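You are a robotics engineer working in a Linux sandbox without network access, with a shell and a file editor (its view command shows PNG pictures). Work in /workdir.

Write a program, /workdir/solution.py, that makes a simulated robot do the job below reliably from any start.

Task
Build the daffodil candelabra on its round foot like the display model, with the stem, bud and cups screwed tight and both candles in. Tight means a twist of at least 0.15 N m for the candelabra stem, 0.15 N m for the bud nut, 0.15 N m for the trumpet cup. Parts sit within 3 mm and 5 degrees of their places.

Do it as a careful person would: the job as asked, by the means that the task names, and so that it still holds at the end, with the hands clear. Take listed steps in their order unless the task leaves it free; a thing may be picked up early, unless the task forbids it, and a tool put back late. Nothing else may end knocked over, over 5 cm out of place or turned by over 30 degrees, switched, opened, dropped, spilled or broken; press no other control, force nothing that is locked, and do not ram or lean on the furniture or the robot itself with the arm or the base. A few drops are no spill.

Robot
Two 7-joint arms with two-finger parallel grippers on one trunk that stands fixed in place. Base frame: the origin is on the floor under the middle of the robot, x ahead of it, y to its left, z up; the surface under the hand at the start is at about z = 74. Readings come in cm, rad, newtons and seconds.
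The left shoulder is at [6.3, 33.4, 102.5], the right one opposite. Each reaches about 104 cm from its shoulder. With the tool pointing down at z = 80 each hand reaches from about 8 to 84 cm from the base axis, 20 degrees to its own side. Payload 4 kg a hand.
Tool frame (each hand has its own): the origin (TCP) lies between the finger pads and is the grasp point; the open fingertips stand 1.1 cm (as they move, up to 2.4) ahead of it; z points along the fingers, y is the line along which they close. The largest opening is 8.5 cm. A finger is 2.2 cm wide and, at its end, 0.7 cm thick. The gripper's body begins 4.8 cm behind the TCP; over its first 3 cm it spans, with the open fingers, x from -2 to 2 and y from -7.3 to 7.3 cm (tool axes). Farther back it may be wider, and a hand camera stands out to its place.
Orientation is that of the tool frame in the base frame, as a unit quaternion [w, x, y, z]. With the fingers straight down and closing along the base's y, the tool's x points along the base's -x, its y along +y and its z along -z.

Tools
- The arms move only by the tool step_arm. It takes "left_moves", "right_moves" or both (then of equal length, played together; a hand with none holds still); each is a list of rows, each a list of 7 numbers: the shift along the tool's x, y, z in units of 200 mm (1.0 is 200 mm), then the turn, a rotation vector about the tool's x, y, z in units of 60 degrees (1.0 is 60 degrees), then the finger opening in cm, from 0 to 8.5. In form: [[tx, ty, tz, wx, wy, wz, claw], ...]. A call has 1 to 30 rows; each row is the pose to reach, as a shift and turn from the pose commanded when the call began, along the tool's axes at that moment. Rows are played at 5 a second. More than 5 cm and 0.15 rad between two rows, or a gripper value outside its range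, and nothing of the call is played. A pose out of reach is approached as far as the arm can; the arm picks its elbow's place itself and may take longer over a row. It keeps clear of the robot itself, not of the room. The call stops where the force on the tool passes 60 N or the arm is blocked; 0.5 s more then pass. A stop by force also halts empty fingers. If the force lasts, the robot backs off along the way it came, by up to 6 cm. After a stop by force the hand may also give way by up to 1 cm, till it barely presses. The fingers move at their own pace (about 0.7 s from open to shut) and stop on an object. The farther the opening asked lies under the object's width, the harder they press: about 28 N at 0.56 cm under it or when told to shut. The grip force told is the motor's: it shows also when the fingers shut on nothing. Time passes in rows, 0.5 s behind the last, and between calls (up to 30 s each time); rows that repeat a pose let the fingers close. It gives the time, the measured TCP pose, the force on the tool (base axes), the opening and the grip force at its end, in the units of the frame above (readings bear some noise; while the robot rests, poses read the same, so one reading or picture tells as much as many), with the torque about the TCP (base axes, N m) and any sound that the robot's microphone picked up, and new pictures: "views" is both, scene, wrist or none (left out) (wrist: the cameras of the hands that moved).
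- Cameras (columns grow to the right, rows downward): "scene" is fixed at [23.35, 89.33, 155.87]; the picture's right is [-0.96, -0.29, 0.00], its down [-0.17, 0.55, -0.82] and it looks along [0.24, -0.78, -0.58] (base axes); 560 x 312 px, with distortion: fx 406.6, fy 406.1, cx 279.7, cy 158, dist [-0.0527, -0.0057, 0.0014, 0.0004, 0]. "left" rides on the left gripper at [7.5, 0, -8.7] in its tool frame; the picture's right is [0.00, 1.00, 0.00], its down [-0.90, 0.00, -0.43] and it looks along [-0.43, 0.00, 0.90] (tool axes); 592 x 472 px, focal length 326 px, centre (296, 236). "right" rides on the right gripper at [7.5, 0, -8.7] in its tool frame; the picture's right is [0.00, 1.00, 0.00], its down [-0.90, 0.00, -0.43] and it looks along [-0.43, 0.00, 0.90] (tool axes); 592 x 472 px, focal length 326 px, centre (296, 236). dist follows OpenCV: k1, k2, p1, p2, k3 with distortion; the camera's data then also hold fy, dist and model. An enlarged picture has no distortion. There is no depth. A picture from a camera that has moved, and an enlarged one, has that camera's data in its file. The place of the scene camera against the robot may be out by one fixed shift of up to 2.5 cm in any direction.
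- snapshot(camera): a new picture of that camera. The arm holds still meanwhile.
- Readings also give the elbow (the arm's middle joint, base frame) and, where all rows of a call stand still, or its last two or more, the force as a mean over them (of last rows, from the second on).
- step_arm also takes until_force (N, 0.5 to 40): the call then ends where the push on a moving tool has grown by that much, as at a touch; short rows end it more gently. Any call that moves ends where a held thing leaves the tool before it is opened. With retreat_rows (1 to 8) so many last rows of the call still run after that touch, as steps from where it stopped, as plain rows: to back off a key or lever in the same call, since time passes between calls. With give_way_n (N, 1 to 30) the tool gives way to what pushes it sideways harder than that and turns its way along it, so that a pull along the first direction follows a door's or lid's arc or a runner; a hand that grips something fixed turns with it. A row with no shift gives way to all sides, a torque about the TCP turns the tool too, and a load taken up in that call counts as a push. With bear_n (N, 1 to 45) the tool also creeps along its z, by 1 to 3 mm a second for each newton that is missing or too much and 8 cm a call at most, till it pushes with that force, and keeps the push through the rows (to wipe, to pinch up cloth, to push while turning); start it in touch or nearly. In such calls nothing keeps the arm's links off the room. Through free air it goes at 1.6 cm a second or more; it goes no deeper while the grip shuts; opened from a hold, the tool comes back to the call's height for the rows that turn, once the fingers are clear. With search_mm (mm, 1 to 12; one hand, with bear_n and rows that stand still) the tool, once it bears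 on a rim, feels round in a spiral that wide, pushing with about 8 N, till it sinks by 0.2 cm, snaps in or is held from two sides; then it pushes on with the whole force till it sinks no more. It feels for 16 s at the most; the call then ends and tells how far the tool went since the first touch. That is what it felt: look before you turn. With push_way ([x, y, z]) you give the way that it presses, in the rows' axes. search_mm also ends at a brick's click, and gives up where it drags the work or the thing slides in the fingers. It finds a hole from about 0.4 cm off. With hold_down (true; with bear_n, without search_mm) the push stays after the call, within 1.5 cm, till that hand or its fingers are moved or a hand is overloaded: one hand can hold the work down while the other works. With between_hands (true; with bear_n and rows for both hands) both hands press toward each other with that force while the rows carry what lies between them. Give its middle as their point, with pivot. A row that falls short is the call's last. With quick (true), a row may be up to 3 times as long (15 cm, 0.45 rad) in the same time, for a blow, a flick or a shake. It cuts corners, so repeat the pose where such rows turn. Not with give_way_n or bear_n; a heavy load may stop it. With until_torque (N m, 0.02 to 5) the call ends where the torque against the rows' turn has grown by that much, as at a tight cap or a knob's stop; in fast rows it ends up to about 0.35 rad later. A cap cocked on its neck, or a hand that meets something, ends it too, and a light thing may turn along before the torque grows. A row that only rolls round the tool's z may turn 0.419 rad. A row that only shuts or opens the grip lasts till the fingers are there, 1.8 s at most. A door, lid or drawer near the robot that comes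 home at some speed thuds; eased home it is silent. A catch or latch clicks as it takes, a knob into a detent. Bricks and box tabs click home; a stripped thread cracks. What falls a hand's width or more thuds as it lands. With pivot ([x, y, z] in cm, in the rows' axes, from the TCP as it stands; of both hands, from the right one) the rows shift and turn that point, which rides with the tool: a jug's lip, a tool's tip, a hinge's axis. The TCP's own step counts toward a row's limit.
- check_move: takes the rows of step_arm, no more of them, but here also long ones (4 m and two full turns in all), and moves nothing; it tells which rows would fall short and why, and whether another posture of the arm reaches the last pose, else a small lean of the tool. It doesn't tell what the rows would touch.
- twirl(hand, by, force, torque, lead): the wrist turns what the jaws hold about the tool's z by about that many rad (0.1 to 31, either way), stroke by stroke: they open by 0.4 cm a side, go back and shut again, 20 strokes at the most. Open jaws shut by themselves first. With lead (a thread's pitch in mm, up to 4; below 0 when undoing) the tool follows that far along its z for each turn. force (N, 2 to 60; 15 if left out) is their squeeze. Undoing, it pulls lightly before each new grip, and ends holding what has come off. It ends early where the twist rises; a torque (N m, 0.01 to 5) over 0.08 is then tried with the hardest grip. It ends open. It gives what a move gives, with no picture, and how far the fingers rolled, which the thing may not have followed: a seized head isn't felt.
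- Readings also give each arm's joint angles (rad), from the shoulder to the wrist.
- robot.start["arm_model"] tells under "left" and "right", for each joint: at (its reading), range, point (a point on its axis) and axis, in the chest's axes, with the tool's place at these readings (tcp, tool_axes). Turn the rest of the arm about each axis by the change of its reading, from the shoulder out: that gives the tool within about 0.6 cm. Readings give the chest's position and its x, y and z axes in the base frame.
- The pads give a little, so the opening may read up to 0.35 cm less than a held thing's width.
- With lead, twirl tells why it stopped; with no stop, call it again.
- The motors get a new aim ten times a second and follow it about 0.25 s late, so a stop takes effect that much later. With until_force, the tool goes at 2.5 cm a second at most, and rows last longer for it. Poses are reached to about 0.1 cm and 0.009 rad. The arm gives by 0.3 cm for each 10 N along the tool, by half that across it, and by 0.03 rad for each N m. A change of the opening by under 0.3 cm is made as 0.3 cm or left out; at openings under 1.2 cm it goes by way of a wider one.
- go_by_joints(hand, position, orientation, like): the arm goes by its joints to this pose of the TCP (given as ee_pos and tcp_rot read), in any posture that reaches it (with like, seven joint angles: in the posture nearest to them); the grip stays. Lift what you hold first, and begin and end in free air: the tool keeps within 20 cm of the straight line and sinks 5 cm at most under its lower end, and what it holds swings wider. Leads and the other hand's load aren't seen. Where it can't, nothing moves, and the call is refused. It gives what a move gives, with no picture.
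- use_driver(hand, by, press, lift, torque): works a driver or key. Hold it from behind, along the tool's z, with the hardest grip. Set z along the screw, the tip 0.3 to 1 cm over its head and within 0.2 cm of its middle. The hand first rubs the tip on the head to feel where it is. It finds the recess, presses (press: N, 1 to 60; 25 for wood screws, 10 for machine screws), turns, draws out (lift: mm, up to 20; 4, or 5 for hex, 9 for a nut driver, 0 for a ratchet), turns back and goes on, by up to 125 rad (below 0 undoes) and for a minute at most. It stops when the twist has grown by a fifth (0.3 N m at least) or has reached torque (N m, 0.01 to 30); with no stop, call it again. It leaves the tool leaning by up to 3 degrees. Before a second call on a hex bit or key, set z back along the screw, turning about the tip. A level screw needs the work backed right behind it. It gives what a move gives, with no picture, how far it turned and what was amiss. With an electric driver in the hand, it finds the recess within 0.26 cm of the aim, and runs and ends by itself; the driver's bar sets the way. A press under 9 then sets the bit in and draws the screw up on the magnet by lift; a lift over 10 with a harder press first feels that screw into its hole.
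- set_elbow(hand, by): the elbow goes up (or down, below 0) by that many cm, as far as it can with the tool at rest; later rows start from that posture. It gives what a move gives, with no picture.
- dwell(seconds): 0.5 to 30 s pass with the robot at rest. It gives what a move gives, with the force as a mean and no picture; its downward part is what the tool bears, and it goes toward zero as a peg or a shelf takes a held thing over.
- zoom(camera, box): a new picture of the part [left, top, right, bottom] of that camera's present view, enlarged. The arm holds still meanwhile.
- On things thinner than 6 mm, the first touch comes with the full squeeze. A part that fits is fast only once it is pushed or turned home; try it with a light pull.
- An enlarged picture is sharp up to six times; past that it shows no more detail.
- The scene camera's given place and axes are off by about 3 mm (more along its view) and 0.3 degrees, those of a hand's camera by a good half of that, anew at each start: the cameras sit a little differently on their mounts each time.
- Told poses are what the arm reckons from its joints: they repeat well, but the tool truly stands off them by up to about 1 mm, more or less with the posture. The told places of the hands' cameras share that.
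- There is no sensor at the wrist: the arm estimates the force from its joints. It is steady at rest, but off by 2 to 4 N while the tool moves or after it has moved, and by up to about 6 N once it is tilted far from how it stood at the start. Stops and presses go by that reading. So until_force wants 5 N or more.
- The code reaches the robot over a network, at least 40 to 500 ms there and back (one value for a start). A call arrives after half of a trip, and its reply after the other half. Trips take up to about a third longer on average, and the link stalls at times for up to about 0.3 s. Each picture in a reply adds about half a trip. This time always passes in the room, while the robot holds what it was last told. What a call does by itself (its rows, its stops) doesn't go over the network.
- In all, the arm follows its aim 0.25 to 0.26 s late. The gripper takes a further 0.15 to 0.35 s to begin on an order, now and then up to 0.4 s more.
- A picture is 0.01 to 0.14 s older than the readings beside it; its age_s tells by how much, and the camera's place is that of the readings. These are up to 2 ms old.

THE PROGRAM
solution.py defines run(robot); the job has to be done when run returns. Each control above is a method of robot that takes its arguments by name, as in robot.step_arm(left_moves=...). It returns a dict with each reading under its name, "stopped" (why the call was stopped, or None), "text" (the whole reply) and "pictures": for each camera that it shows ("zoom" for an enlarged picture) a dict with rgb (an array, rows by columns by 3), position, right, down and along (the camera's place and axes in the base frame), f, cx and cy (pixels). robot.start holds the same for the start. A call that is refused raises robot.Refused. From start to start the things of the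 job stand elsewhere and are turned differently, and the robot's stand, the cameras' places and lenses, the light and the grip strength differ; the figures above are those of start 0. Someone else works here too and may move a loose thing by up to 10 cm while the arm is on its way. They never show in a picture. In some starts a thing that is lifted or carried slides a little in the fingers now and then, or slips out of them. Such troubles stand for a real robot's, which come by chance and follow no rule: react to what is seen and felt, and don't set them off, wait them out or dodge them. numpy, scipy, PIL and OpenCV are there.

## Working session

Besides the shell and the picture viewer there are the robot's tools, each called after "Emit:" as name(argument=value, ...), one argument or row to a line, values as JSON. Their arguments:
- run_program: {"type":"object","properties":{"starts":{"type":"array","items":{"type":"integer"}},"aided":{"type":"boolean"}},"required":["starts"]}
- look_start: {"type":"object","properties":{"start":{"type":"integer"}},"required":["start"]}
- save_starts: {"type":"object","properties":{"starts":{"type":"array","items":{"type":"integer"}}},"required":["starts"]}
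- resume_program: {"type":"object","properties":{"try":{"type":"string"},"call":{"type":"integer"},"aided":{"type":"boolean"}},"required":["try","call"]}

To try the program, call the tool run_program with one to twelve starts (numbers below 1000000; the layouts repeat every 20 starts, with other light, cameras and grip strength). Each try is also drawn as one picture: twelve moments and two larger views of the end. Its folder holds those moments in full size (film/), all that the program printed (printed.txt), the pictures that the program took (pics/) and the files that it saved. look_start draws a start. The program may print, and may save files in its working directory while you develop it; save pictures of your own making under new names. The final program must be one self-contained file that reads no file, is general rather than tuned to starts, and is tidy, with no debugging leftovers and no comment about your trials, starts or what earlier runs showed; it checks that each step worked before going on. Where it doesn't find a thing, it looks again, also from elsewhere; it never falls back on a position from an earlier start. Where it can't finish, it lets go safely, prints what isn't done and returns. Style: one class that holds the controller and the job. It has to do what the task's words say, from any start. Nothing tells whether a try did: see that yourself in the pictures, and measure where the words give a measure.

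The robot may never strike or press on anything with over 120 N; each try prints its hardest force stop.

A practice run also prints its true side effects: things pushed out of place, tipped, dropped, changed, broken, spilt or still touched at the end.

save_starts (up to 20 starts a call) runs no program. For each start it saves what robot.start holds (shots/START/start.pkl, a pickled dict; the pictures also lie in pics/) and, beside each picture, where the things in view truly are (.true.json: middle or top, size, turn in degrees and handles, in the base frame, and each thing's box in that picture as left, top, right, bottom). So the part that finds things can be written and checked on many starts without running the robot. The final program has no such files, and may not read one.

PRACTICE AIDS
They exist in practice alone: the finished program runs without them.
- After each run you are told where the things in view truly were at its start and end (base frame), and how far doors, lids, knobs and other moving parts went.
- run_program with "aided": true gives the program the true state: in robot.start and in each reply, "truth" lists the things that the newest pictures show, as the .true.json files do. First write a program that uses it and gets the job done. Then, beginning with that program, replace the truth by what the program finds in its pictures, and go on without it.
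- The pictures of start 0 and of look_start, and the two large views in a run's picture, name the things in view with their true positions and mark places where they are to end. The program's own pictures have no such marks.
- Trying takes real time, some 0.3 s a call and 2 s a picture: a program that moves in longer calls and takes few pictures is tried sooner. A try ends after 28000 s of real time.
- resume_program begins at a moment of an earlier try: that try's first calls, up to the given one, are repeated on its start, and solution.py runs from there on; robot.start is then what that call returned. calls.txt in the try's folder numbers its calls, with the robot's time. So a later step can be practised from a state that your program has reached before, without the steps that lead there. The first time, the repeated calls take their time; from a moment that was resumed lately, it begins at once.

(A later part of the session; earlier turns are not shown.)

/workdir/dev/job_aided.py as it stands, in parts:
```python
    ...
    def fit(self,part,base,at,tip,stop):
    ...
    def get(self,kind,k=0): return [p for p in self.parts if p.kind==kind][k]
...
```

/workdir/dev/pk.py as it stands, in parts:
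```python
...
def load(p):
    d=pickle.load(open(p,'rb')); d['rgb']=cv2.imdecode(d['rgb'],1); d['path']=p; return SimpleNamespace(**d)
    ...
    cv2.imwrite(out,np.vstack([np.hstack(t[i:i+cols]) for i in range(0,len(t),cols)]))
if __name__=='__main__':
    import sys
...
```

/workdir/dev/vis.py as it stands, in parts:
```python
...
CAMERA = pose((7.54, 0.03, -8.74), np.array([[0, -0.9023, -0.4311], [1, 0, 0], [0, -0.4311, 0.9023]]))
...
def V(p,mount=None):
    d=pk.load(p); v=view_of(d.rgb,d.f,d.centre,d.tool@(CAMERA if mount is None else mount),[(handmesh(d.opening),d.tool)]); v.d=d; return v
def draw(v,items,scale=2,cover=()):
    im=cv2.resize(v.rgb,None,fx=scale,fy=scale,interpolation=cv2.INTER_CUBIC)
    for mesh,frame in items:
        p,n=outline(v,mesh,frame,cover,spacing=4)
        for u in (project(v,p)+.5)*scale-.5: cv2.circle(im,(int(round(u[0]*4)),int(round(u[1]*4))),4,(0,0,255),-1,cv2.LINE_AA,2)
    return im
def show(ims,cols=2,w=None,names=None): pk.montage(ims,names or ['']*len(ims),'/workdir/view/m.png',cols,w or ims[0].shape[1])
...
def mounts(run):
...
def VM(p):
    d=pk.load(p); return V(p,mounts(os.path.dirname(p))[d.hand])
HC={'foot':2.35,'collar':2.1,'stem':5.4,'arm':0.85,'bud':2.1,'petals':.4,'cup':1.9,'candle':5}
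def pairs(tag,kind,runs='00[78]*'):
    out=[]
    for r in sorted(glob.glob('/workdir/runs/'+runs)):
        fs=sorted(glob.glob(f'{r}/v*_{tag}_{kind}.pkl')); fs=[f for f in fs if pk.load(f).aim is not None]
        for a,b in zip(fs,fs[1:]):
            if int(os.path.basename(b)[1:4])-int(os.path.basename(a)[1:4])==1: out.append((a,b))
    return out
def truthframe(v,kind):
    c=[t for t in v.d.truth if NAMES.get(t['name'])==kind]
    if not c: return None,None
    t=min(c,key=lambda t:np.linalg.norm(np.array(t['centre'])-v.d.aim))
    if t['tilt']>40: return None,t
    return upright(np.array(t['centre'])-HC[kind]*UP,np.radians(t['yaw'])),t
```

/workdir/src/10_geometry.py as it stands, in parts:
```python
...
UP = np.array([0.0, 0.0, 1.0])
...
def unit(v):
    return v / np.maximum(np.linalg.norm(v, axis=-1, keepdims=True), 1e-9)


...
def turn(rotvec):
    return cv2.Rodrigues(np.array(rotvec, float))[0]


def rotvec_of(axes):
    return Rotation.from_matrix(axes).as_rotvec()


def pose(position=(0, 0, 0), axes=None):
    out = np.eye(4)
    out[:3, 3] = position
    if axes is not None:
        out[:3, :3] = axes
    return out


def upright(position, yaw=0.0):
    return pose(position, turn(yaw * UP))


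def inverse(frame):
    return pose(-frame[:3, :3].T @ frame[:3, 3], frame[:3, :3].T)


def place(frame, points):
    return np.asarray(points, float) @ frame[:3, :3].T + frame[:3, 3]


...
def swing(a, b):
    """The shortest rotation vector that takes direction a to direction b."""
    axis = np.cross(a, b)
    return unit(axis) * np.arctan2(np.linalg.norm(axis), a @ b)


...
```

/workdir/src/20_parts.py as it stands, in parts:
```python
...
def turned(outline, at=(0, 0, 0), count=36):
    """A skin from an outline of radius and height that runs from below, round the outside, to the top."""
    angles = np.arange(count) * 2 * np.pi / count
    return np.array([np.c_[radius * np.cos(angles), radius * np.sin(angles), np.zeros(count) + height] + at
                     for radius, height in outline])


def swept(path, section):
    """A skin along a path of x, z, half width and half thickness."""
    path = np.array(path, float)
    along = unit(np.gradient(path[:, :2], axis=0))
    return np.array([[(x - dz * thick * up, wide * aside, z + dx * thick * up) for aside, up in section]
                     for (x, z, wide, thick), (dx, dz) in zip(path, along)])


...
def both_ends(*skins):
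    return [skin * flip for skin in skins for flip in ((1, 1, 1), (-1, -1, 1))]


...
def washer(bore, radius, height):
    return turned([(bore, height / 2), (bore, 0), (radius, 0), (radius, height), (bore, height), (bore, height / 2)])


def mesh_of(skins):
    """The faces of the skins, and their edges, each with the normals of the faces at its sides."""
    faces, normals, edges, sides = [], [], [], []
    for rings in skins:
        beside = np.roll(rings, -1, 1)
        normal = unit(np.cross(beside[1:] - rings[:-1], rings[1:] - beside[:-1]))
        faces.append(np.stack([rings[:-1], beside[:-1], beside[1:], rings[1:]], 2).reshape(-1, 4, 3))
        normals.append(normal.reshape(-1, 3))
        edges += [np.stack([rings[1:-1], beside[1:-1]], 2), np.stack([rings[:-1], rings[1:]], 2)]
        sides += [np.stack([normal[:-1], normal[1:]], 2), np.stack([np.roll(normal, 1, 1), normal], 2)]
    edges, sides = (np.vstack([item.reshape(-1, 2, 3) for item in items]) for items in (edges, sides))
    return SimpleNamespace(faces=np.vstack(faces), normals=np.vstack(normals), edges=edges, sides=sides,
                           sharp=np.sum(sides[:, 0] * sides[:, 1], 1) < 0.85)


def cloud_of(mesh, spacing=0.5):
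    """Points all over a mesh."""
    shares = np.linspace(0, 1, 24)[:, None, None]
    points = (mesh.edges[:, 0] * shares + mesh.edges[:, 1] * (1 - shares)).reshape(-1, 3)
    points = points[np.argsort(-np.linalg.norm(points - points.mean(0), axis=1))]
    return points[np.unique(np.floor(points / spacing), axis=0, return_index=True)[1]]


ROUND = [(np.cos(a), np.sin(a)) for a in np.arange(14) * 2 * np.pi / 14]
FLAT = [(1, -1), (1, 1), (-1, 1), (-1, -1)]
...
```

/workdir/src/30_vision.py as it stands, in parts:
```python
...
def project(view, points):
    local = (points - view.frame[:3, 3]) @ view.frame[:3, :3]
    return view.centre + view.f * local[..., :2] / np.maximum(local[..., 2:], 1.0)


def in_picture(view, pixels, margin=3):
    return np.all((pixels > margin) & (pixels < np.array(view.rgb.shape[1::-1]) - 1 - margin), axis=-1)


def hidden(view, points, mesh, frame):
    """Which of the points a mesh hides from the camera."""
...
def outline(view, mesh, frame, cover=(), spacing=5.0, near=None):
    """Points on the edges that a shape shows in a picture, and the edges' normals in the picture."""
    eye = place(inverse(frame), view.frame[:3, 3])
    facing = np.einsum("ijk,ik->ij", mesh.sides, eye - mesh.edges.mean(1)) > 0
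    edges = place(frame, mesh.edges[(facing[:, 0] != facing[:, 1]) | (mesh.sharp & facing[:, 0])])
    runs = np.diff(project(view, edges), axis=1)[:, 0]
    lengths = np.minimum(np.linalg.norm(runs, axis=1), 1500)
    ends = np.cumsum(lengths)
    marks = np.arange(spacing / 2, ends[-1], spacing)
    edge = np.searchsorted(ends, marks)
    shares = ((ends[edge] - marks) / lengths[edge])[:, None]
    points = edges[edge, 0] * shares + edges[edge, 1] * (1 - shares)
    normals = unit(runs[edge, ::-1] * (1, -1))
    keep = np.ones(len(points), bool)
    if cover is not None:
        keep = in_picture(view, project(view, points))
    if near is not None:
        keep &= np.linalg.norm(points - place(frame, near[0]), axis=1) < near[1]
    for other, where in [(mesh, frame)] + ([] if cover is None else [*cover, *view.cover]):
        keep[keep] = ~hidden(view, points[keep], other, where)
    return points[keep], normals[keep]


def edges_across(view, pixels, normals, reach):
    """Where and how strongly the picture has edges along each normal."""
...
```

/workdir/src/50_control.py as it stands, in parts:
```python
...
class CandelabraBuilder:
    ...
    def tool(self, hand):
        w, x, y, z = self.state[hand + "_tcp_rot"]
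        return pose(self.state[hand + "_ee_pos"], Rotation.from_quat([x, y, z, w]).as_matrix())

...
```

View /workdir/view/m.png

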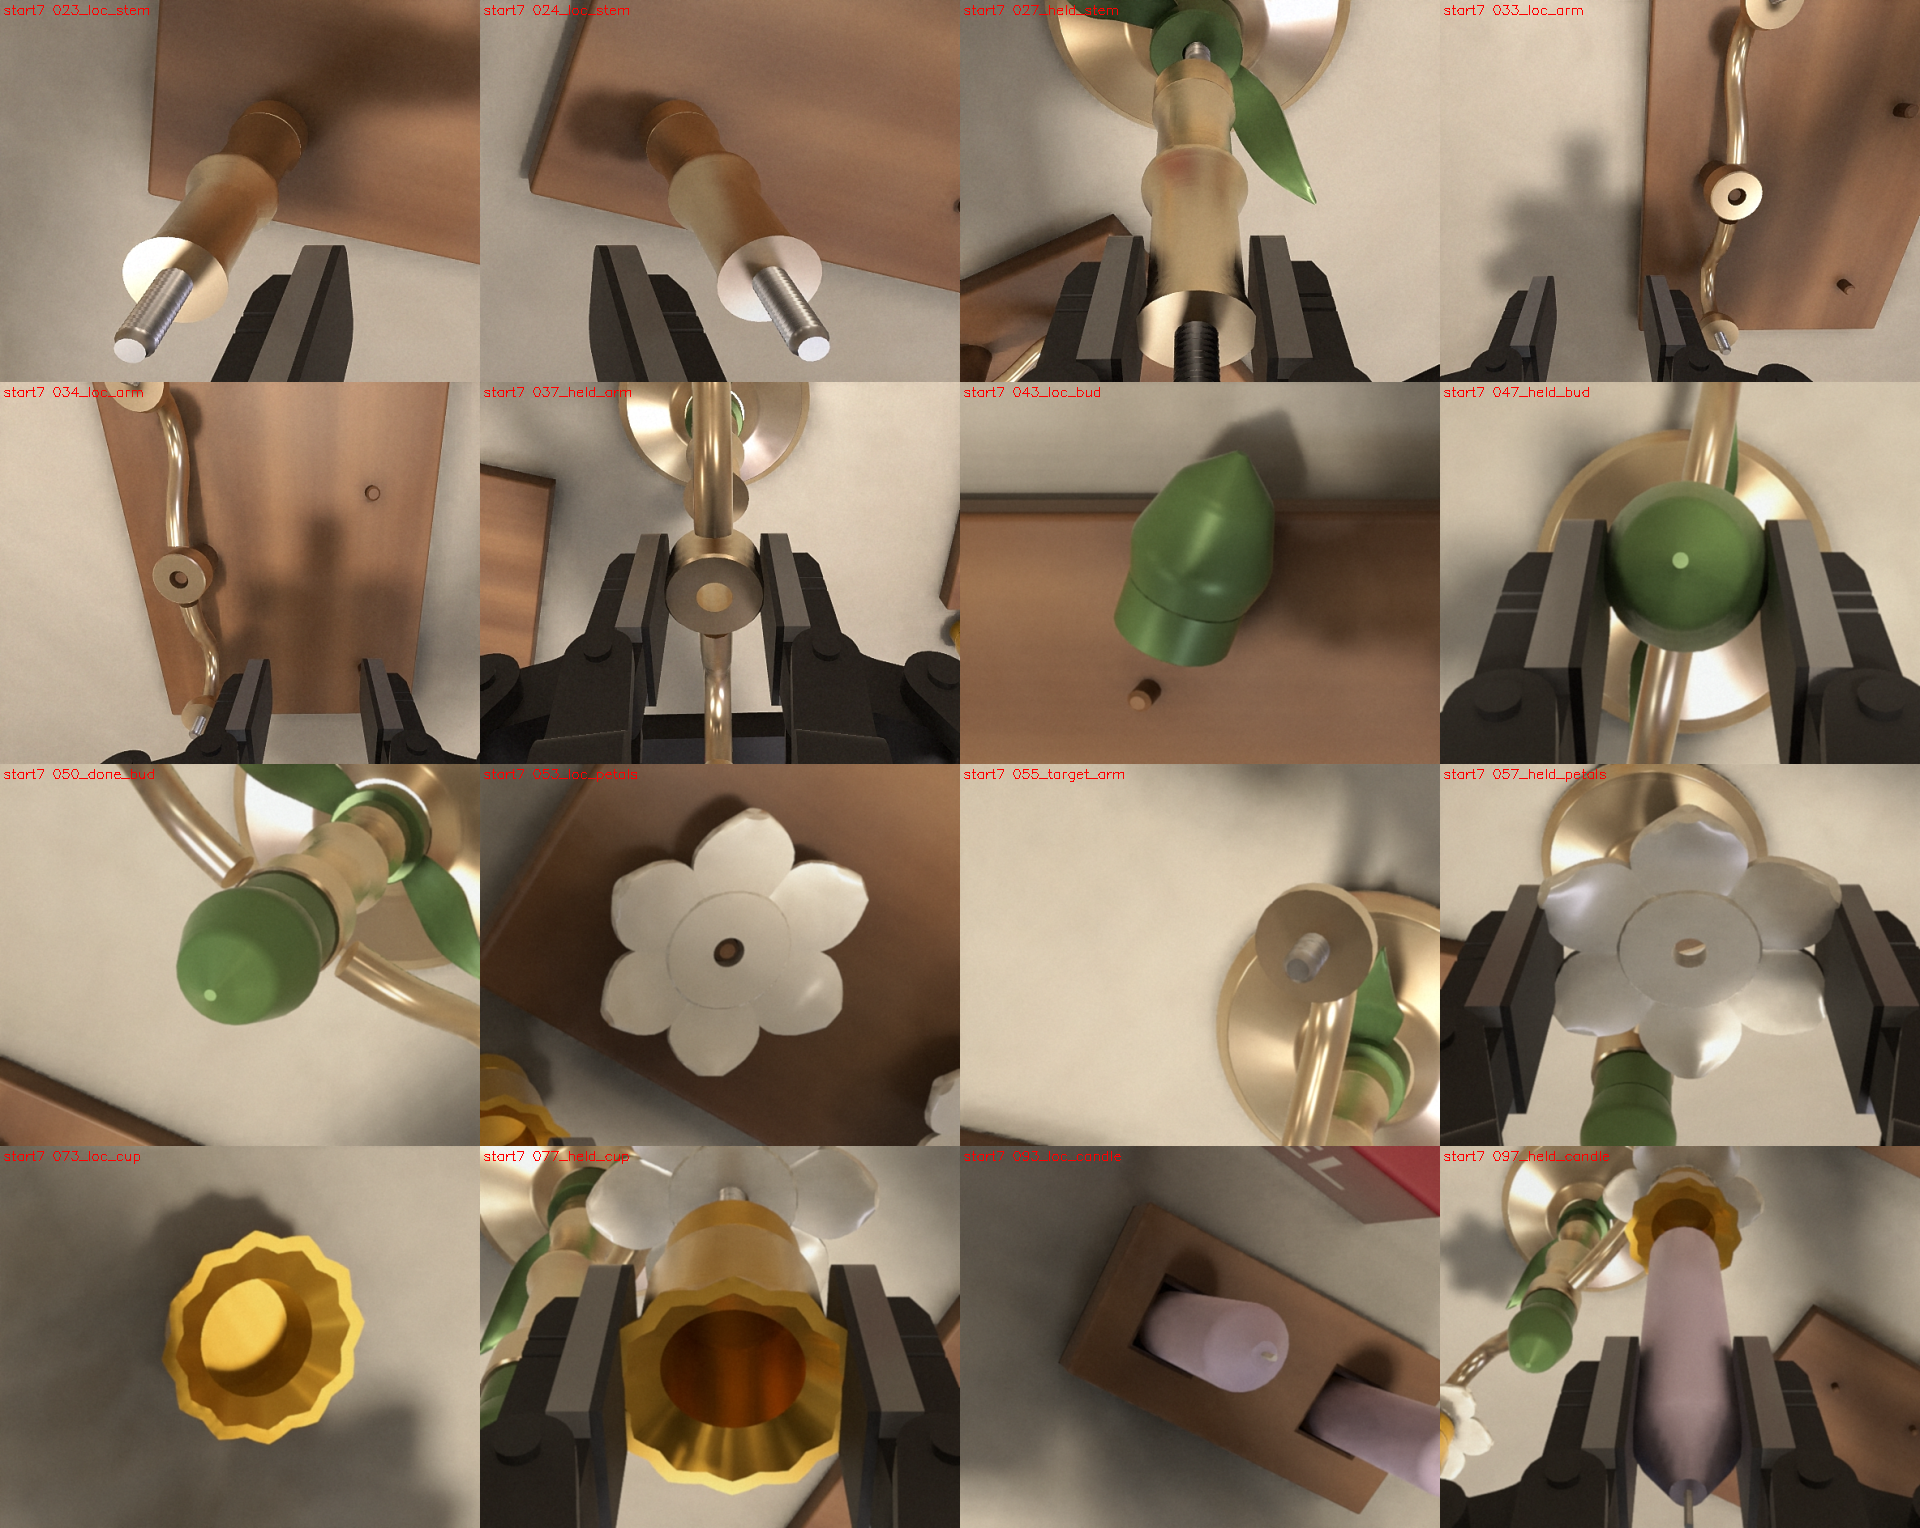

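```bash
cd /workdir; sed -i 's/1) < 0.85)/1) < 0.75)/' src/20_parts.py
cat > dev/shapes.py <<'EOF'
# parametrised shapes for the joint fit
def _stud(r,b,t,cr,ch): return [(r,b),(r,t-ch),(r-cr,t),(0,t)]
def s_foot(p): return [turned([(0,0),(p['r0'],0),(p['r0'],p['h0']),(p['r1'],p['h1']),(p['r1']-.02,p['h1']+.04),(2.5,p['h2']),(p['r3'],2.25)]+_stud(p['rs'],2.25,p['top'],p['cr'],p['ch']),count=48)]
def s_collar(p):
    L=[(p[f'x{i}'],p[f'z{i}'],p[f'w{i}'],.05) for i in range(8)]
    return [washer(p['b'],p['r'],p['h']),*both_ends(swept(L,FLAT))]
def s_stem(p): return [turned([(0,0),(p['r0'],0),(p['r0'],p['h0']),(p['r1'],p['h1']),(p['r1'],p['h2']),(p['r3'],p['h3']),(p['r4'],p['h4']),(p['r5'],p['h5']),(p['r6'],p['h6'])]+_stud(p['rs'],p['h6'],p['top'],p['cr'],p['ch']))]
def s_arm(p):
    T=[(p[f'x{i}'],p[f'z{i}'],p['t'],p['t']) for i in range(9)]
    return [washer(p['b'],p['r'],p['h']),*both_ends(swept(T,ROUND),turned([(0,.4),(.45,.4),(p['r1'],p['h1']),(p['r1'],p['h2'])]+_stud(p['rs'],p['h2'],p['top'],p['cr'],p['ch']),(p['span'],0,0),24))]
def s_bud(p): return [turned([(0,0),(p['r0'],0),(p['r0'],p['h0']),(p['r1'],p['h1']),(p['r2'],p['h2']),(p['r3'],p['top']),(0,p['top'])])]
def s_petals(p):
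    half=[0,1,2,3,4,5,4,3,2,1]
    R=np.resize([p[f'R{i}'] for i in half],60); Z=np.resize([p[f'Z{i}'] for i in half],60)
    return [washer(p['b'],p['r'],p['h']),turned([(1.3,.1),(R,Z-.1),(R,Z),(1.3,.3)],count=60)]
def s_cup(p):
    return [turned([(0,0),(p['r0'],0),(p['r0'],p['h0']),(p['r1'],p['h1']),(p['r2'],p['h2']),(np.resize([p['Ra'],p['Rb']],24),p['top']),(np.resize([p['Rc'],p['Rd']],24),p['top']),(p['ri'],p['hi']),(p['ri'],p['hf']),(0,p['hf'])],count=24)]
def s_candle(p): return [turned([(0,0),(p['r'],0),(p['r'],p['h0']),(p['r1'],p['top']),(0,p['top'])])]
def s_pad(p):
    arc=np.radians([0,22,45,68,90]); c=p['c']
    side=np.vstack([(p['w'],p['back']),np.c_[p['w']-c+c*np.cos(arc),p['tip']-c+c*np.sin(arc)]])
    rim=np.vstack([side*(-1,1),side[::-1]]); middle=np.tile(rim.mean(0),(len(rim),1))
    return both_ends(*[np.array([np.insert(ring,1,p['half']+y,axis=1) for ring,y in ((middle,i),(rim,i),(rim,o),(middle,o))]) for i,o in ((0,p['t1']),(p['t1'],p['t2']))])
S={'foot':s_foot,'collar':s_collar,'stem':s_stem,'arm':s_arm,'bud':s_bud,'petals':s_petals,'cup':s_cup,'candle':s_candle,'pad':s_pad}
LF=[(1.5,.8,.35),(2.3,1.2,.65),(2.7,1.6,.8),(3.1,2.2,.85),(3.6,3.0,.8),(4.3,3.7,.55),(5.0,3.95,.3),(5.6,4.1,.04)]
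P0={'foot':dict(r0=5.55,h0=.3,r1=5.05,h1=.6,h2=1.55,r3=1.6,rs=.4,top=4.7,cr=.12,ch=.15),
'collar':dict(b=.44,r=1.5,h=1.5,**{f'{n}{i}':v for i,l in enumerate(LF) for n,v in zip('xzw',l)}),
'stem':dict(r0=1.15,h0=1.1,r1=.95,h1=1.7,h2=3.6,r3=1.25,h3=4.4,r4=.95,h4=5.2,r5=.95,h5=7.8,r6=1.15,h6=8.5,rs=.4,top=10.8,cr=.12,ch=.15),
'arm':dict(b=.44,r=1.25,h=1.5,t=.45,r1=1.1,h1=1.4,h2=2.1,rs=.3,top=3.4,cr=.09,ch=.12,span=8.0,**{f'{n}{i}':v for i,l in enumerate([(1.4,.75),(2.5,.5),(3.3,.05),(4.2,-.65),(5,-1.1),(5.9,-1.25),(6.8,-1),(7.5,-.4),(7.9,.4)]) for n,v in zip('xz',l)}),
'bud':dict(r0=1.15,h0=1.2,r1=1.3,h1=2.0,r2=.9,h2=3.4,r3=.1,top=4.2),
'petals':dict(b=.34,r=1.35,h=.45,**{f'R{i}':v for i,v in enumerate([3.1,3.0,2.8,2.6,2.3,1.95])},**{f'Z{i}':v for i,v in enumerate([.7,.68,.6,.5,.42,.35])}),
'cup':dict(r0=1.25,h0=1.0,r1=1.5,h1=1.5,r2=1.5,h2=3.1,Ra=1.83,Rb=1.68,Rc=1.63,Rd=1.5,top=3.8,ri=1.1,hi=2.9,hf=1.5),
'candle':dict(r=1.05,h0=8.8,r1=.25,top=10.0),
'pad':dict(w=1.07,back=-2.69,tip=1.02,c=.43,half=4.265,t1=.17,t2=.69)}
FIX={'foot':{'top'},'collar':{'h','z0','x0'},'stem':{'top'},'arm':{'h'},'bud':{'top'},'petals':{'h'},'cup':{'top'},'candle':{'top'},'pad':set()}
EOF
cat > dev/groups.py <<'EOF'
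exec(open('/workdir/dev/vis.py').read()); exec(open('/workdir/dev/shapes.py').read())
import json
PP=json.load(open('/workdir/dev/P.json')) if os.path.exists('/workdir/dev/P.json') else {k:dict(v) for k,v in P0.items()}
ME={k:mesh_of(S[k](PP[k])) for k in S}
G=[]
for r in sorted(glob.glob('/workdir/runs/00[78]*')):
    fs=sorted(glob.glob(r+'/*finger.pkl'))
    for k in(0,2): G.append(dict(kind='pad',files=fs[k:k+2],frame=pose(),truth=None,cover=[],tag='finger'))
for kind in HC:
    for tag in('loc','done','target'):
        for a,b in pairs(tag,kind):
            vs=[VM(a),VM(b)]; d=vs[1].d
            F,t=truthframe(vs[1],kind)
            if t is None: continue
            me=min([p for p in d.parts if p[0]==kind and p[2] is None],key=lambda p:np.linalg.norm(place(p[1],(0,0,HC[kind]))-np.array(t['centre'])))
            cover=[(p[0],p[1]) for p in d.parts if p is not me and p[2] is None and np.linalg.norm(p[1][:3,3]-d.aim)<16]
            held=[(p[0],p[2]) for p in d.parts if p[2] is not None]
            cv=[(ME[k],f) for k,f in cover]
            for v in vs: v.cover+=[(ME[k],v.d.tool@h) for k,h in held]
            if F is None:
                c=np.array(t['centre']); Rs=[turn(az*UP)@turn([0,np.radians(t['tilt']),0]) for az in np.arange(0,6.28,.35)]
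                starts=[pose(c-R[:,2]*HC[kind],R) for R in Rs]; sp=[.3,.3,.2,.08,.08,.2]
            elif kind=='cup': starts=[F@upright((0,0,0),a) for a in np.radians([0,10,20])]; sp=[.2,.2,.2,.01,.01,.1]
            else: starts=[F]; sp=[.2,.2,.2,.02,.02,.05 if kind in('collar','arm','petals') else 0]
            if t['tilt']>3 and F is not None: continue
            f,s=max((fit(vs,ME[kind],x,sp,pivot=np.array([0,0,HC[kind]]),cover=cv) for x in starts),key=lambda x:x[1])
            G.append(dict(kind=kind,files=[a,b],frame=f,truth=t,cover=cover,held=held,tag=tag,s=s))
pickle.dump(G,open('/workdir/dev/G.pkl','wb'))
for k in HC: print(k,[(g['tag'][0],round(g['s'],2)) for g in G if g['kind']==k])
EOF
OMP_NUM_THREADS=1 timeout 550 python3 dev/groups.py
```

```text
foot [('l', 0.48), ('l', 0.54), ('l', 0.56), ('l', 0.5), ('l', 0.51), ('l', 0.48), ('l', 0.5), ('l', 0.5), ('l', 0.54), ('l', 0.49), ('t', 0.57), ('t', 0.53), ('t', 0.67), ('t', 0.55), ('t', 0.67), ('t', 0.64), ('t', 0.66), ('t', 0.54), ('t', 0.61), ('t', 0.6), ('t', 0.58), ('t', 0.56), ('t', 0.59), ('t', 0.55), ('t', 0.65), ('t', 0.55), ('t', 0.68), ('t', 0.67), ('t', 0.59), ('t', 0.61)]
collar [('l', 0.47), ('l', 0.43), ('l', 0.54), ('l', 0.5), ('l', 0.48), ('l', 0.46), ('l', 0.49), ('l', 0.46), ('l', 0.48), ('l', 0.5), ('l', 0.48), ('d', 0.45), ('d', 0.49), ('d', 0.48), ('d', 0.49), ('d', 0.48), ('d', 0.44), ('d', 0.45), ('d', 0.52), ('d', 0.48), ('d', 0.47)]
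stem [('l', 0.7), ('l', 0.73), ('l', 0.73), ('l', 0.6), ('l', 0.69), ('l', 0.67), ('l', 0.67), ('l', 0.72), ('l', 0.73), ('l', 0.74), ('d', 0.62), ('d', 0.74), ('d', 0.71), ('d', 0.74), ('d', 0.71), ('d', 0.68), ('d', 0.69), ('d', 0.66), ('t', 0.71), ('t', 0.7), ('t', 0.74), ('t', 0.59), ('t', 0.76), ('t', 0.63), ('t', 0.77), ('t', 0.61), ('t', 0.74), ('t', 0.71), ('t', 0.76), ('t', 0.72), ('t', 0.77), ('t', 0.67), ('t', 0.72), ('t', 0.63)]
arm [('l', 0.59), ('l', 0.67), ('l', 0.55), ('l', 0.63), ('l', 0.64), ('l', 0.65), ('l', 0.57), ('l', 0.69), ('d', 0.65), ('d', 0.73), ('d', 0.7), ('d', 0.69), ('d', 0.73), ('d', 0.74), ('d', 0.75), ('d', 0.71), ('t', 0.79), ('t', 0.8), ('t', 0.63), ('t', 0.72), ('t', 0.69), ('t', 0.88), ('t', 0.45), ('t', 0.68), ('t', 0.59), ('t', 0.66), ('t', 0.55), ('t', 0.58)]
bud [('l', 0.74), ('l', 0.7), ('l', 0.71), ('l', 0.72), ('l', 0.74), ('l', 0.7), ('l', 0.74), ('l', 0.73), ('l', 0.66), ('d', 0.8), ('d', 0.74), ('d', 0.8), ('d', 0.75), ('d', 0.85), ('d', 0.73)]
petals [('l', 0.43), ('l', 0.44), ('l', 0.4), ('l', 0.35), ('l', 0.42), ('l', 0.38), ('l', 0.4), ('d', 0.43), ('d', 0.36), ('d', 0.39), ('d', 0.39), ('d', 0.32), ('d', 0.35)]
cup [('l', 0.3), ('l', 0.31), ('l', 0.33), ('l', 0.29), ('l', 0.35), ('d', 0.32), ('d', 0.3), ('d', 0.31), ('d', 0.31), ('t', 0.34), ('t', 0.3), ('t', 0.29), ('t', 0.3)]
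candle [('l', 0.64), ('l', 0.56), ('l', 0.64), ('l', 0.5), ('d', 0.63), ('d', 0.65), ('d', 0.56), ('d', 0.6)]
```

```bash
cd /workdir; cat > dev/joint.py <<'EOF'
exec(open('/workdir/dev/vis.py').read()); exec(open('/workdir/dev/shapes.py').read())
import json,time
PP=json.load(open('/workdir/dev/P.json')) if os.path.exists('/workdir/dev/P.json') else {}
PP={k:{n:PP.get(k,{}).get(n,v) for n,v in P0[k].items()} for k in P0}
G=pickle.load(open('/workdir/dev/G.pkl','rb'))
MT=pickle.load(open('/workdir/dev/MT.pkl','rb')) if os.path.exists('/workdir/dev/MT.pkl') else {(r,h):m for r in glob.glob('/workdir/runs/00[78]*') for h,m in mounts(r).items()}
def outl(view,mesh,frame,cover,spacing=6.):
    eye=place(inverse(frame),view.frame[:3,3]); facing=np.einsum("ijk,ik->ij",mesh.sides,eye-mesh.edges.mean(1))>0
    idx=np.nonzero((facing[:,0]!=facing[:,1])|(mesh.sharp&facing[:,0]))[0]; edges=place(frame,mesh.edges[idx])
    runs=np.diff(project(view,edges),axis=1)[:,0]; lengths=np.minimum(np.linalg.norm(runs,axis=1),1500); ends=np.cumsum(lengths)
    marks=np.arange(spacing/2,ends[-1],spacing); edge=np.searchsorted(ends,marks); sh=((ends[edge]-marks)/lengths[edge])[:,None]
    pts=edges[edge,0]*sh+edges[edge,1]*(1-sh); nr=unit(runs[edge,::-1]*(1,-1)); keep=in_picture(view,project(view,pts))
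    for o,w in [(mesh,frame),*cover]: keep[keep]=~hidden(view,pts[keep],o,w)
    return pts[keep],nr[keep],idx[edge][keep],sh[keep]
if __name__=='__main__':
  names=[(k,n) for k in PP for n in PP[k] if n not in FIX[k]]; col={x:i for i,x in enumerate(names)}; N=len(names)
  mcol={k:N+6*i for i,k in enumerate(MT)}; N+=6*len(MT); gcol=[N+6*i for i in range(len(G))]; N+=6*len(G)
  for width in map(float,sys.argv[1:]):
    t0=time.time(); ME={k:mesh_of(S[k](PP[k])) for k in S}
    DE={k:{n:(mesh_of(S[k]({**PP[k],n:PP[k][n]+1e-3})).edges-ME[k].edges) for n in PP[k] if n not in FIX[k]} for k in S}
    H=np.zeros((N,N)); b=np.zeros(N); sup={}
    for g,gc in zip(G,gcol):
        k=g['kind']; F=g['frame']; piv=place(F,(0,0,HC.get(k,0))); ss=[]
        for f in g['files']:
            d=pk.load(f); key=(os.path.dirname(f),d.hand); v=V(f,MT[key])
            if k=='pad': v.frame=MT[key]; cover=[]
            else: cover=v.cover+[(ME[a],w) for a,w in g['cover']]+[(ME[a],d.tool@h) for a,h in g['held']]
            pts,nr,ei,sh=outl(v,ME[k],F,cover)
            if len(pts)<8: continue
            px=project(v,pts); scale=v.f/np.linalg.norm(piv-v.frame[:3,3]); blur=max(1.0,width*scale)
            off,st=edges_across(v,px,nr,int(max(4,2.5*blur)))
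            mo=[]; cols=[]
            for n,de in DE[k].items(): mo.append((de[ei,0]*sh+de[ei,1]*(1-sh))@F[:3,:3].T); cols.append(col[k,n])
            A=v.frame[:3,:3]@MT[key][:3,:3].T
            mo+=[-1e-3*np.broadcast_to(a,pts.shape) for a in A.T]+[-1e-3*np.cross(a,pts-v.frame[:3,3]) for a in A.T]; cols+=list(range(mcol[key],mcol[key]+6))
            if k!='pad': mo+=[1e-3*np.broadcast_to(a,pts.shape) for a in np.eye(3)]+[1e-3*np.cross(a,pts-piv) for a in np.eye(3)]; cols+=list(range(gc,gc+6))
            J=np.stack([np.sum((project(v,pts+m)-px)*nr,1)*1e3 for m in mo],1)
            votes=st*np.exp(-.5*(off/blur)**2); w=votes/(votes.sum(1,keepdims=True)+.25)/(10*max(1,.015*scale)**2)
            H[np.ix_(cols,cols)]+=(J.T*w.sum(1))@J; b[cols]+=J.T@np.sum(w*off,1)
            ss.append(np.mean(np.max(st*np.exp(-.5*(off/max(1.2,.03*scale))**2),1)))
        g['s']=np.mean(ss) if ss else 0; sup.setdefault(k,[]).append(g['s'])
        I=np.arange(gc,gc+6); H[I,I]+=1
        if k!='pad':
            t=g['truth']; e=np.array(t['centre'])-piv; g['err']=-e; sg=np.array([.08,.08,.08]) if k not in('bud','cup') or t['tilt']<3 else np.array([.3,.3,.3])
            H[I[:3],I[:3]]+=1/sg**2; b[I[:3]]+=e/sg**2
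            if t['tilt']<3: s=.006 if t['tilt']==0 else .03; H[I[3:5],I[3:5]]+=1/s**2; b[I[3:5]]+=swing(F[:3,2],UP)[:2]/s**2
            H[I[3:],I[3:]]+=100
            if k in('foot','stem','bud','candle'): H[np.ix_(I[3:],I[3:])]+=1e6*np.outer(F[:3,2],F[:3,2])
    for (k,n),i in col.items(): H[i,i]+=1/.15**2; b[i]+=(P0[k][n]-PP[k][n])/.15**2
    for key,c in mcol.items():
        e=np.r_[CAMERA[:3,3]-MT[key][:3,3],rotvec_of(CAMERA[:3,:3]@MT[key][:3,:3].T)]; s=np.array([.25]*3+[.003]*3); I=np.arange(c,c+6); H[I,I]+=1/s**2; b[I]+=e/s**2
    x=np.linalg.solve(H,b)*1.3
    for (k,n),i in col.items(): PP[k][n]+=x[i]
    for key,c in mcol.items(): m=MT[key]; MT[key]=pose(m[:3,3]+x[c:c+3],turn(x[c+3:c+6])@m[:3,:3])
    for g,c in zip(G,gcol):
        if g['kind']=='pad': continue
        F=g['frame']; h=np.array([0,0,HC[g['kind']]]); R=turn(x[c+3:c+6])@F[:3,:3]; g['frame']=pose(place(F,h)+x[c:c+3]-R@h,R)
    print(width,round(time.time()-t0),{k:round(float(np.mean(v)),2) for k,v in sup.items()},flush=True)
  json.dump(PP,open('/workdir/dev/P.json','w')); pickle.dump(G,open('/workdir/dev/G.pkl','wb')); pickle.dump(MT,open('/workdir/dev/MT.pkl','wb'))
  for k in PP:
    print(k,' '.join(f'{n}={v:.3f}' for n,v in PP[k].items()))
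    if k!='pad': E=np.array([g['err'] for g in G if g['kind']==k]); print('   err',E.mean(0),E.std(0))
  print(np.mean([np.r_[m[:3,3],rotvec_of(m[:3,:3]@CAMERA[:3,:3].T)] for m in MT.values()],0),np.std([np.r_[m[:3,3],rotvec_of(m[:3,:3]@CAMERA[:3,:3].T)] for m in MT.values()],0))
EOF
OMP_NUM_THREADS=2 timeout 570 python3 dev/joint.py .08 .08 .08 .06 .06 .06 .04 .04 .04 .03 .03 .02 .02 .02 .02
```

```text
0.08 19 {'pad': 0.7, 'foot': 0.57, 'collar': 0.48, 'stem': 0.7, 'arm': 0.67, 'bud': 0.74, 'petals': 0.39, 'cup': 0.31, 'candle': 0.6}
0.08 16 {'pad': 0.7, 'foot': 0.69, 'collar': 0.66, 'stem': 0.72, 'arm': 0.69, 'bud': 0.79, 'petals': 0.58, 'cup': 0.36, 'candle': 0.63}
0.08 16 {'pad': 0.61, 'foot': 0.68, 'collar': 0.71, 'stem': 0.72, 'arm': 0.69, 'bud': 0.8, 'petals': 0.6, 'cup': 0.35, 'candle': 0.7}
0.06 14 {'pad': 0.58, 'foot': 0.67, 'collar': 0.73, 'stem': 0.72, 'arm': 0.68, 'bud': 0.79, 'petals': 0.6, 'cup': 0.35, 'candle': 0.7}
0.06 14 {'pad': 0.57, 'foot': 0.71, 'collar': 0.74, 'stem': 0.75, 'arm': 0.72, 'bud': 0.81, 'petals': 0.62, 'cup': 0.37, 'candle': 0.7}
0.06 14 {'pad': 0.58, 'foot': 0.71, 'collar': 0.74, 'stem': 0.75, 'arm': 0.73, 'bud': 0.81, 'petals': 0.63, 'cup': 0.37, 'candle': 0.7}
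0.04 14 {'pad': 0.58, 'foot': 0.71, 'collar': 0.74, 'stem': 0.75, 'arm': 0.73, 'bud': 0.82, 'petals': 0.63, 'cup': 0.36, 'candle': 0.69}
0.04 13 {'pad': 0.6, 'foot': 0.72, 'collar': 0.75, 'stem': 0.77, 'arm': 0.74, 'bud': 0.83, 'petals': 0.63, 'cup': 0.37, 'candle': 0.7}
0.04 16 {'pad': 0.6, 'foot': 0.72, 'collar': 0.75, 'stem': 0.77, 'arm': 0.75, 'bud': 0.83, 'petals': 0.64, 'cup': 0.38, 'candle': 0.7}
0.03 17 {'pad': 0.75, 'foot': 0.72, 'collar': 0.75, 'stem': 0.77, 'arm': 0.75, 'bud': 0.83, 'petals': 0.64, 'cup': 0.38, 'candle': 0.7}
0.03 18 {'pad': 0.77, 'foot': 0.72, 'collar': 0.75, 'stem': 0.77, 'arm': 0.75, 'bud': 0.83, 'petals': 0.64, 'cup': 0.39, 'candle': 0.7}
0.02 17 {'pad': 0.78, 'foot': 0.72, 'collar': 0.75, 'stem': 0.77, 'arm': 0.75, 'bud': 0.83, 'petals': 0.64, 'cup': 0.39, 'candle': 0.7}
0.02 16 {'pad': 0.78, 'foot': 0.72, 'collar': 0.75, 'stem': 0.77, 'arm': 0.75, 'bud': 0.83, 'petals': 0.65, 'cup': 0.4, 'candle': 0.7}
0.02 16 {'pad': 0.78, 'foot': 0.72, 'collar': 0.75, 'stem': 0.77, 'arm': 0.75, 'bud': 0.83, 'petals': 0.65, 'cup': 0.4, 'candle': 0.7}
0.02 15 {'pad': 0.78, 'foot': 0.72, 'collar': 0.75, 'stem': 0.77, 'arm': 0.75, 'bud': 0.83, 'petals': 0.66, 'cup': 0.41, 'candle': 0.7}
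foot r0=5.518 h0=0.372 r1=5.004 h1=0.829 h2=1.550 r3=1.600 rs=0.389 top=4.700 cr=0.089 ch=0.298
   err [0.012 0.038 0.051] [0.025 0.039 0.04 ]
collar b=0.429 r=1.462 h=1.500 x0=1.500 z0=0.800 w0=0.563 x1=1.875 z1=1.168 w1=0.724 x2=2.602 z2=1.642 w2=0.866 x3=3.066 z3=2.249 w3=0.904 x4=3.627 z4=3.163 w4=0.760 x5=4.139 z5=3.669 w5=0.568 x6=4.847 z6=3.973 w6=0.320 x7=5.604 z7=4.088 w7=0.055
   err [ 0.003  0.047 -0.121] [0.037 0.052 0.049]
stem r0=1.140 h0=1.251 r1=0.938 h1=1.696 h2=3.649 r3=1.261 h3=4.402 r4=0.940 h4=5.202 r5=0.953 h5=8.096 r6=1.155 h6=8.501 rs=0.393 top=10.800 cr=0.091 ch=0.230
   err [-0.01   0.057 -0.016] [0.045 0.056 0.048]
arm b=0.425 r=1.213 h=1.500 t=0.471 r1=1.102 h1=1.513 h2=2.083 rs=0.296 top=3.393 cr=0.093 ch=0.170 span=8.003 x0=1.411 z0=0.791 x1=2.500 z1=0.521 x2=3.339 z2=0.100 x3=4.269 z3=-0.625 x4=5.004 z4=-1.082 x5=5.903 z5=-1.221 x6=6.821 z6=-0.997 x7=7.440 z7=-0.471 x8=7.925 z8=0.387
   err [-0.019  0.032 -0.024] [0.071 0.059 0.065]
bud r0=1.141 h0=1.110 r1=1.325 h1=2.008 r2=0.908 h2=3.339 r3=0.087 top=4.200
   err [-0.057  0.046  0.04 ] [0.041 0.078 0.044]
petals b=0.335 r=1.387 h=0.450 R0=3.121 R1=3.022 R2=2.863 R3=2.639 R4=2.483 R5=2.128 Z0=0.488 Z1=0.591 Z2=0.545 Z3=0.611 Z4=0.470 Z5=0.420
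   err [-0.048  0.031  0.073] [0.065 0.067 0.075]
cup r0=1.242 h0=0.992 r1=1.462 h1=1.393 r2=1.448 h2=2.967 Ra=1.951 Rb=1.515 Rc=1.626 Rd=1.547 top=3.800 ri=1.054 hi=2.475 hf=1.368
   err [-0.06   0.03   0.071] [0.043 0.046 0.031]
candle r=1.040 h0=8.729 r1=0.304 top=10.000
   err [-0.079  0.038  0.059] [0.041 0.026 0.027]
pad w=1.234 back=-2.703 tip=1.347 c=0.929 half=4.356 t1=0.000 t2=0.500
[ 7.506  0.031 -8.579 -0.001  0.001 -0.   ] [0.106 0.093 0.149 0.002 0.001 0.001]
```

```bash
cd /workdir; cat > dev/ov.py <<'EOF'
import sys; args=sys.argv[1:]; __name__='x'
exec(open('/workdir/dev/joint.py').read())
ME={k:mesh_of(S[k](PP[k])) for k in S}; ims=[]; nm=[]
for a in args:
    k,tag,i=a.split(':'); g=[g for g in G if g['kind']==k and g['tag'][0]==tag][int(i)]
    f=g['files'][0]; d=pk.load(f); m=MT[os.path.dirname(f),d.hand]; v=V(f,m)
    if k=='pad': v.frame=m; v.cover=[]
    im=draw(v,[(ME[k],g['frame'])],cover=[(ME[a],w) for a,w in g['cover']]); p=project(v,place(g['frame'],cloud_of(ME[k]))) if k!='pad' else None
    if p is not None:
        c=(p.min(0)+p.max(0)); h=int(min(max(np.ptp(p,axis=0))*1.1,470)); x=int(np.clip(c[0],h,1184-h)); y=int(np.clip(c[1],h,944-h)); im=im[y-h:y+h,x-h:x+h]
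    else: im=im[:,120:1064]
    ims.append(cv2.resize(im,(800,800),interpolation=cv2.INTER_AREA)); nm.append(f'{a} {g["s"]:.2f}')
show(ims,min(2,len(ims)),800,nm)
EOF
python3 dev/ov.py pad:f:1 cup:l:0 cup:d:1 petals:l:1
```

```text
(no output)
```

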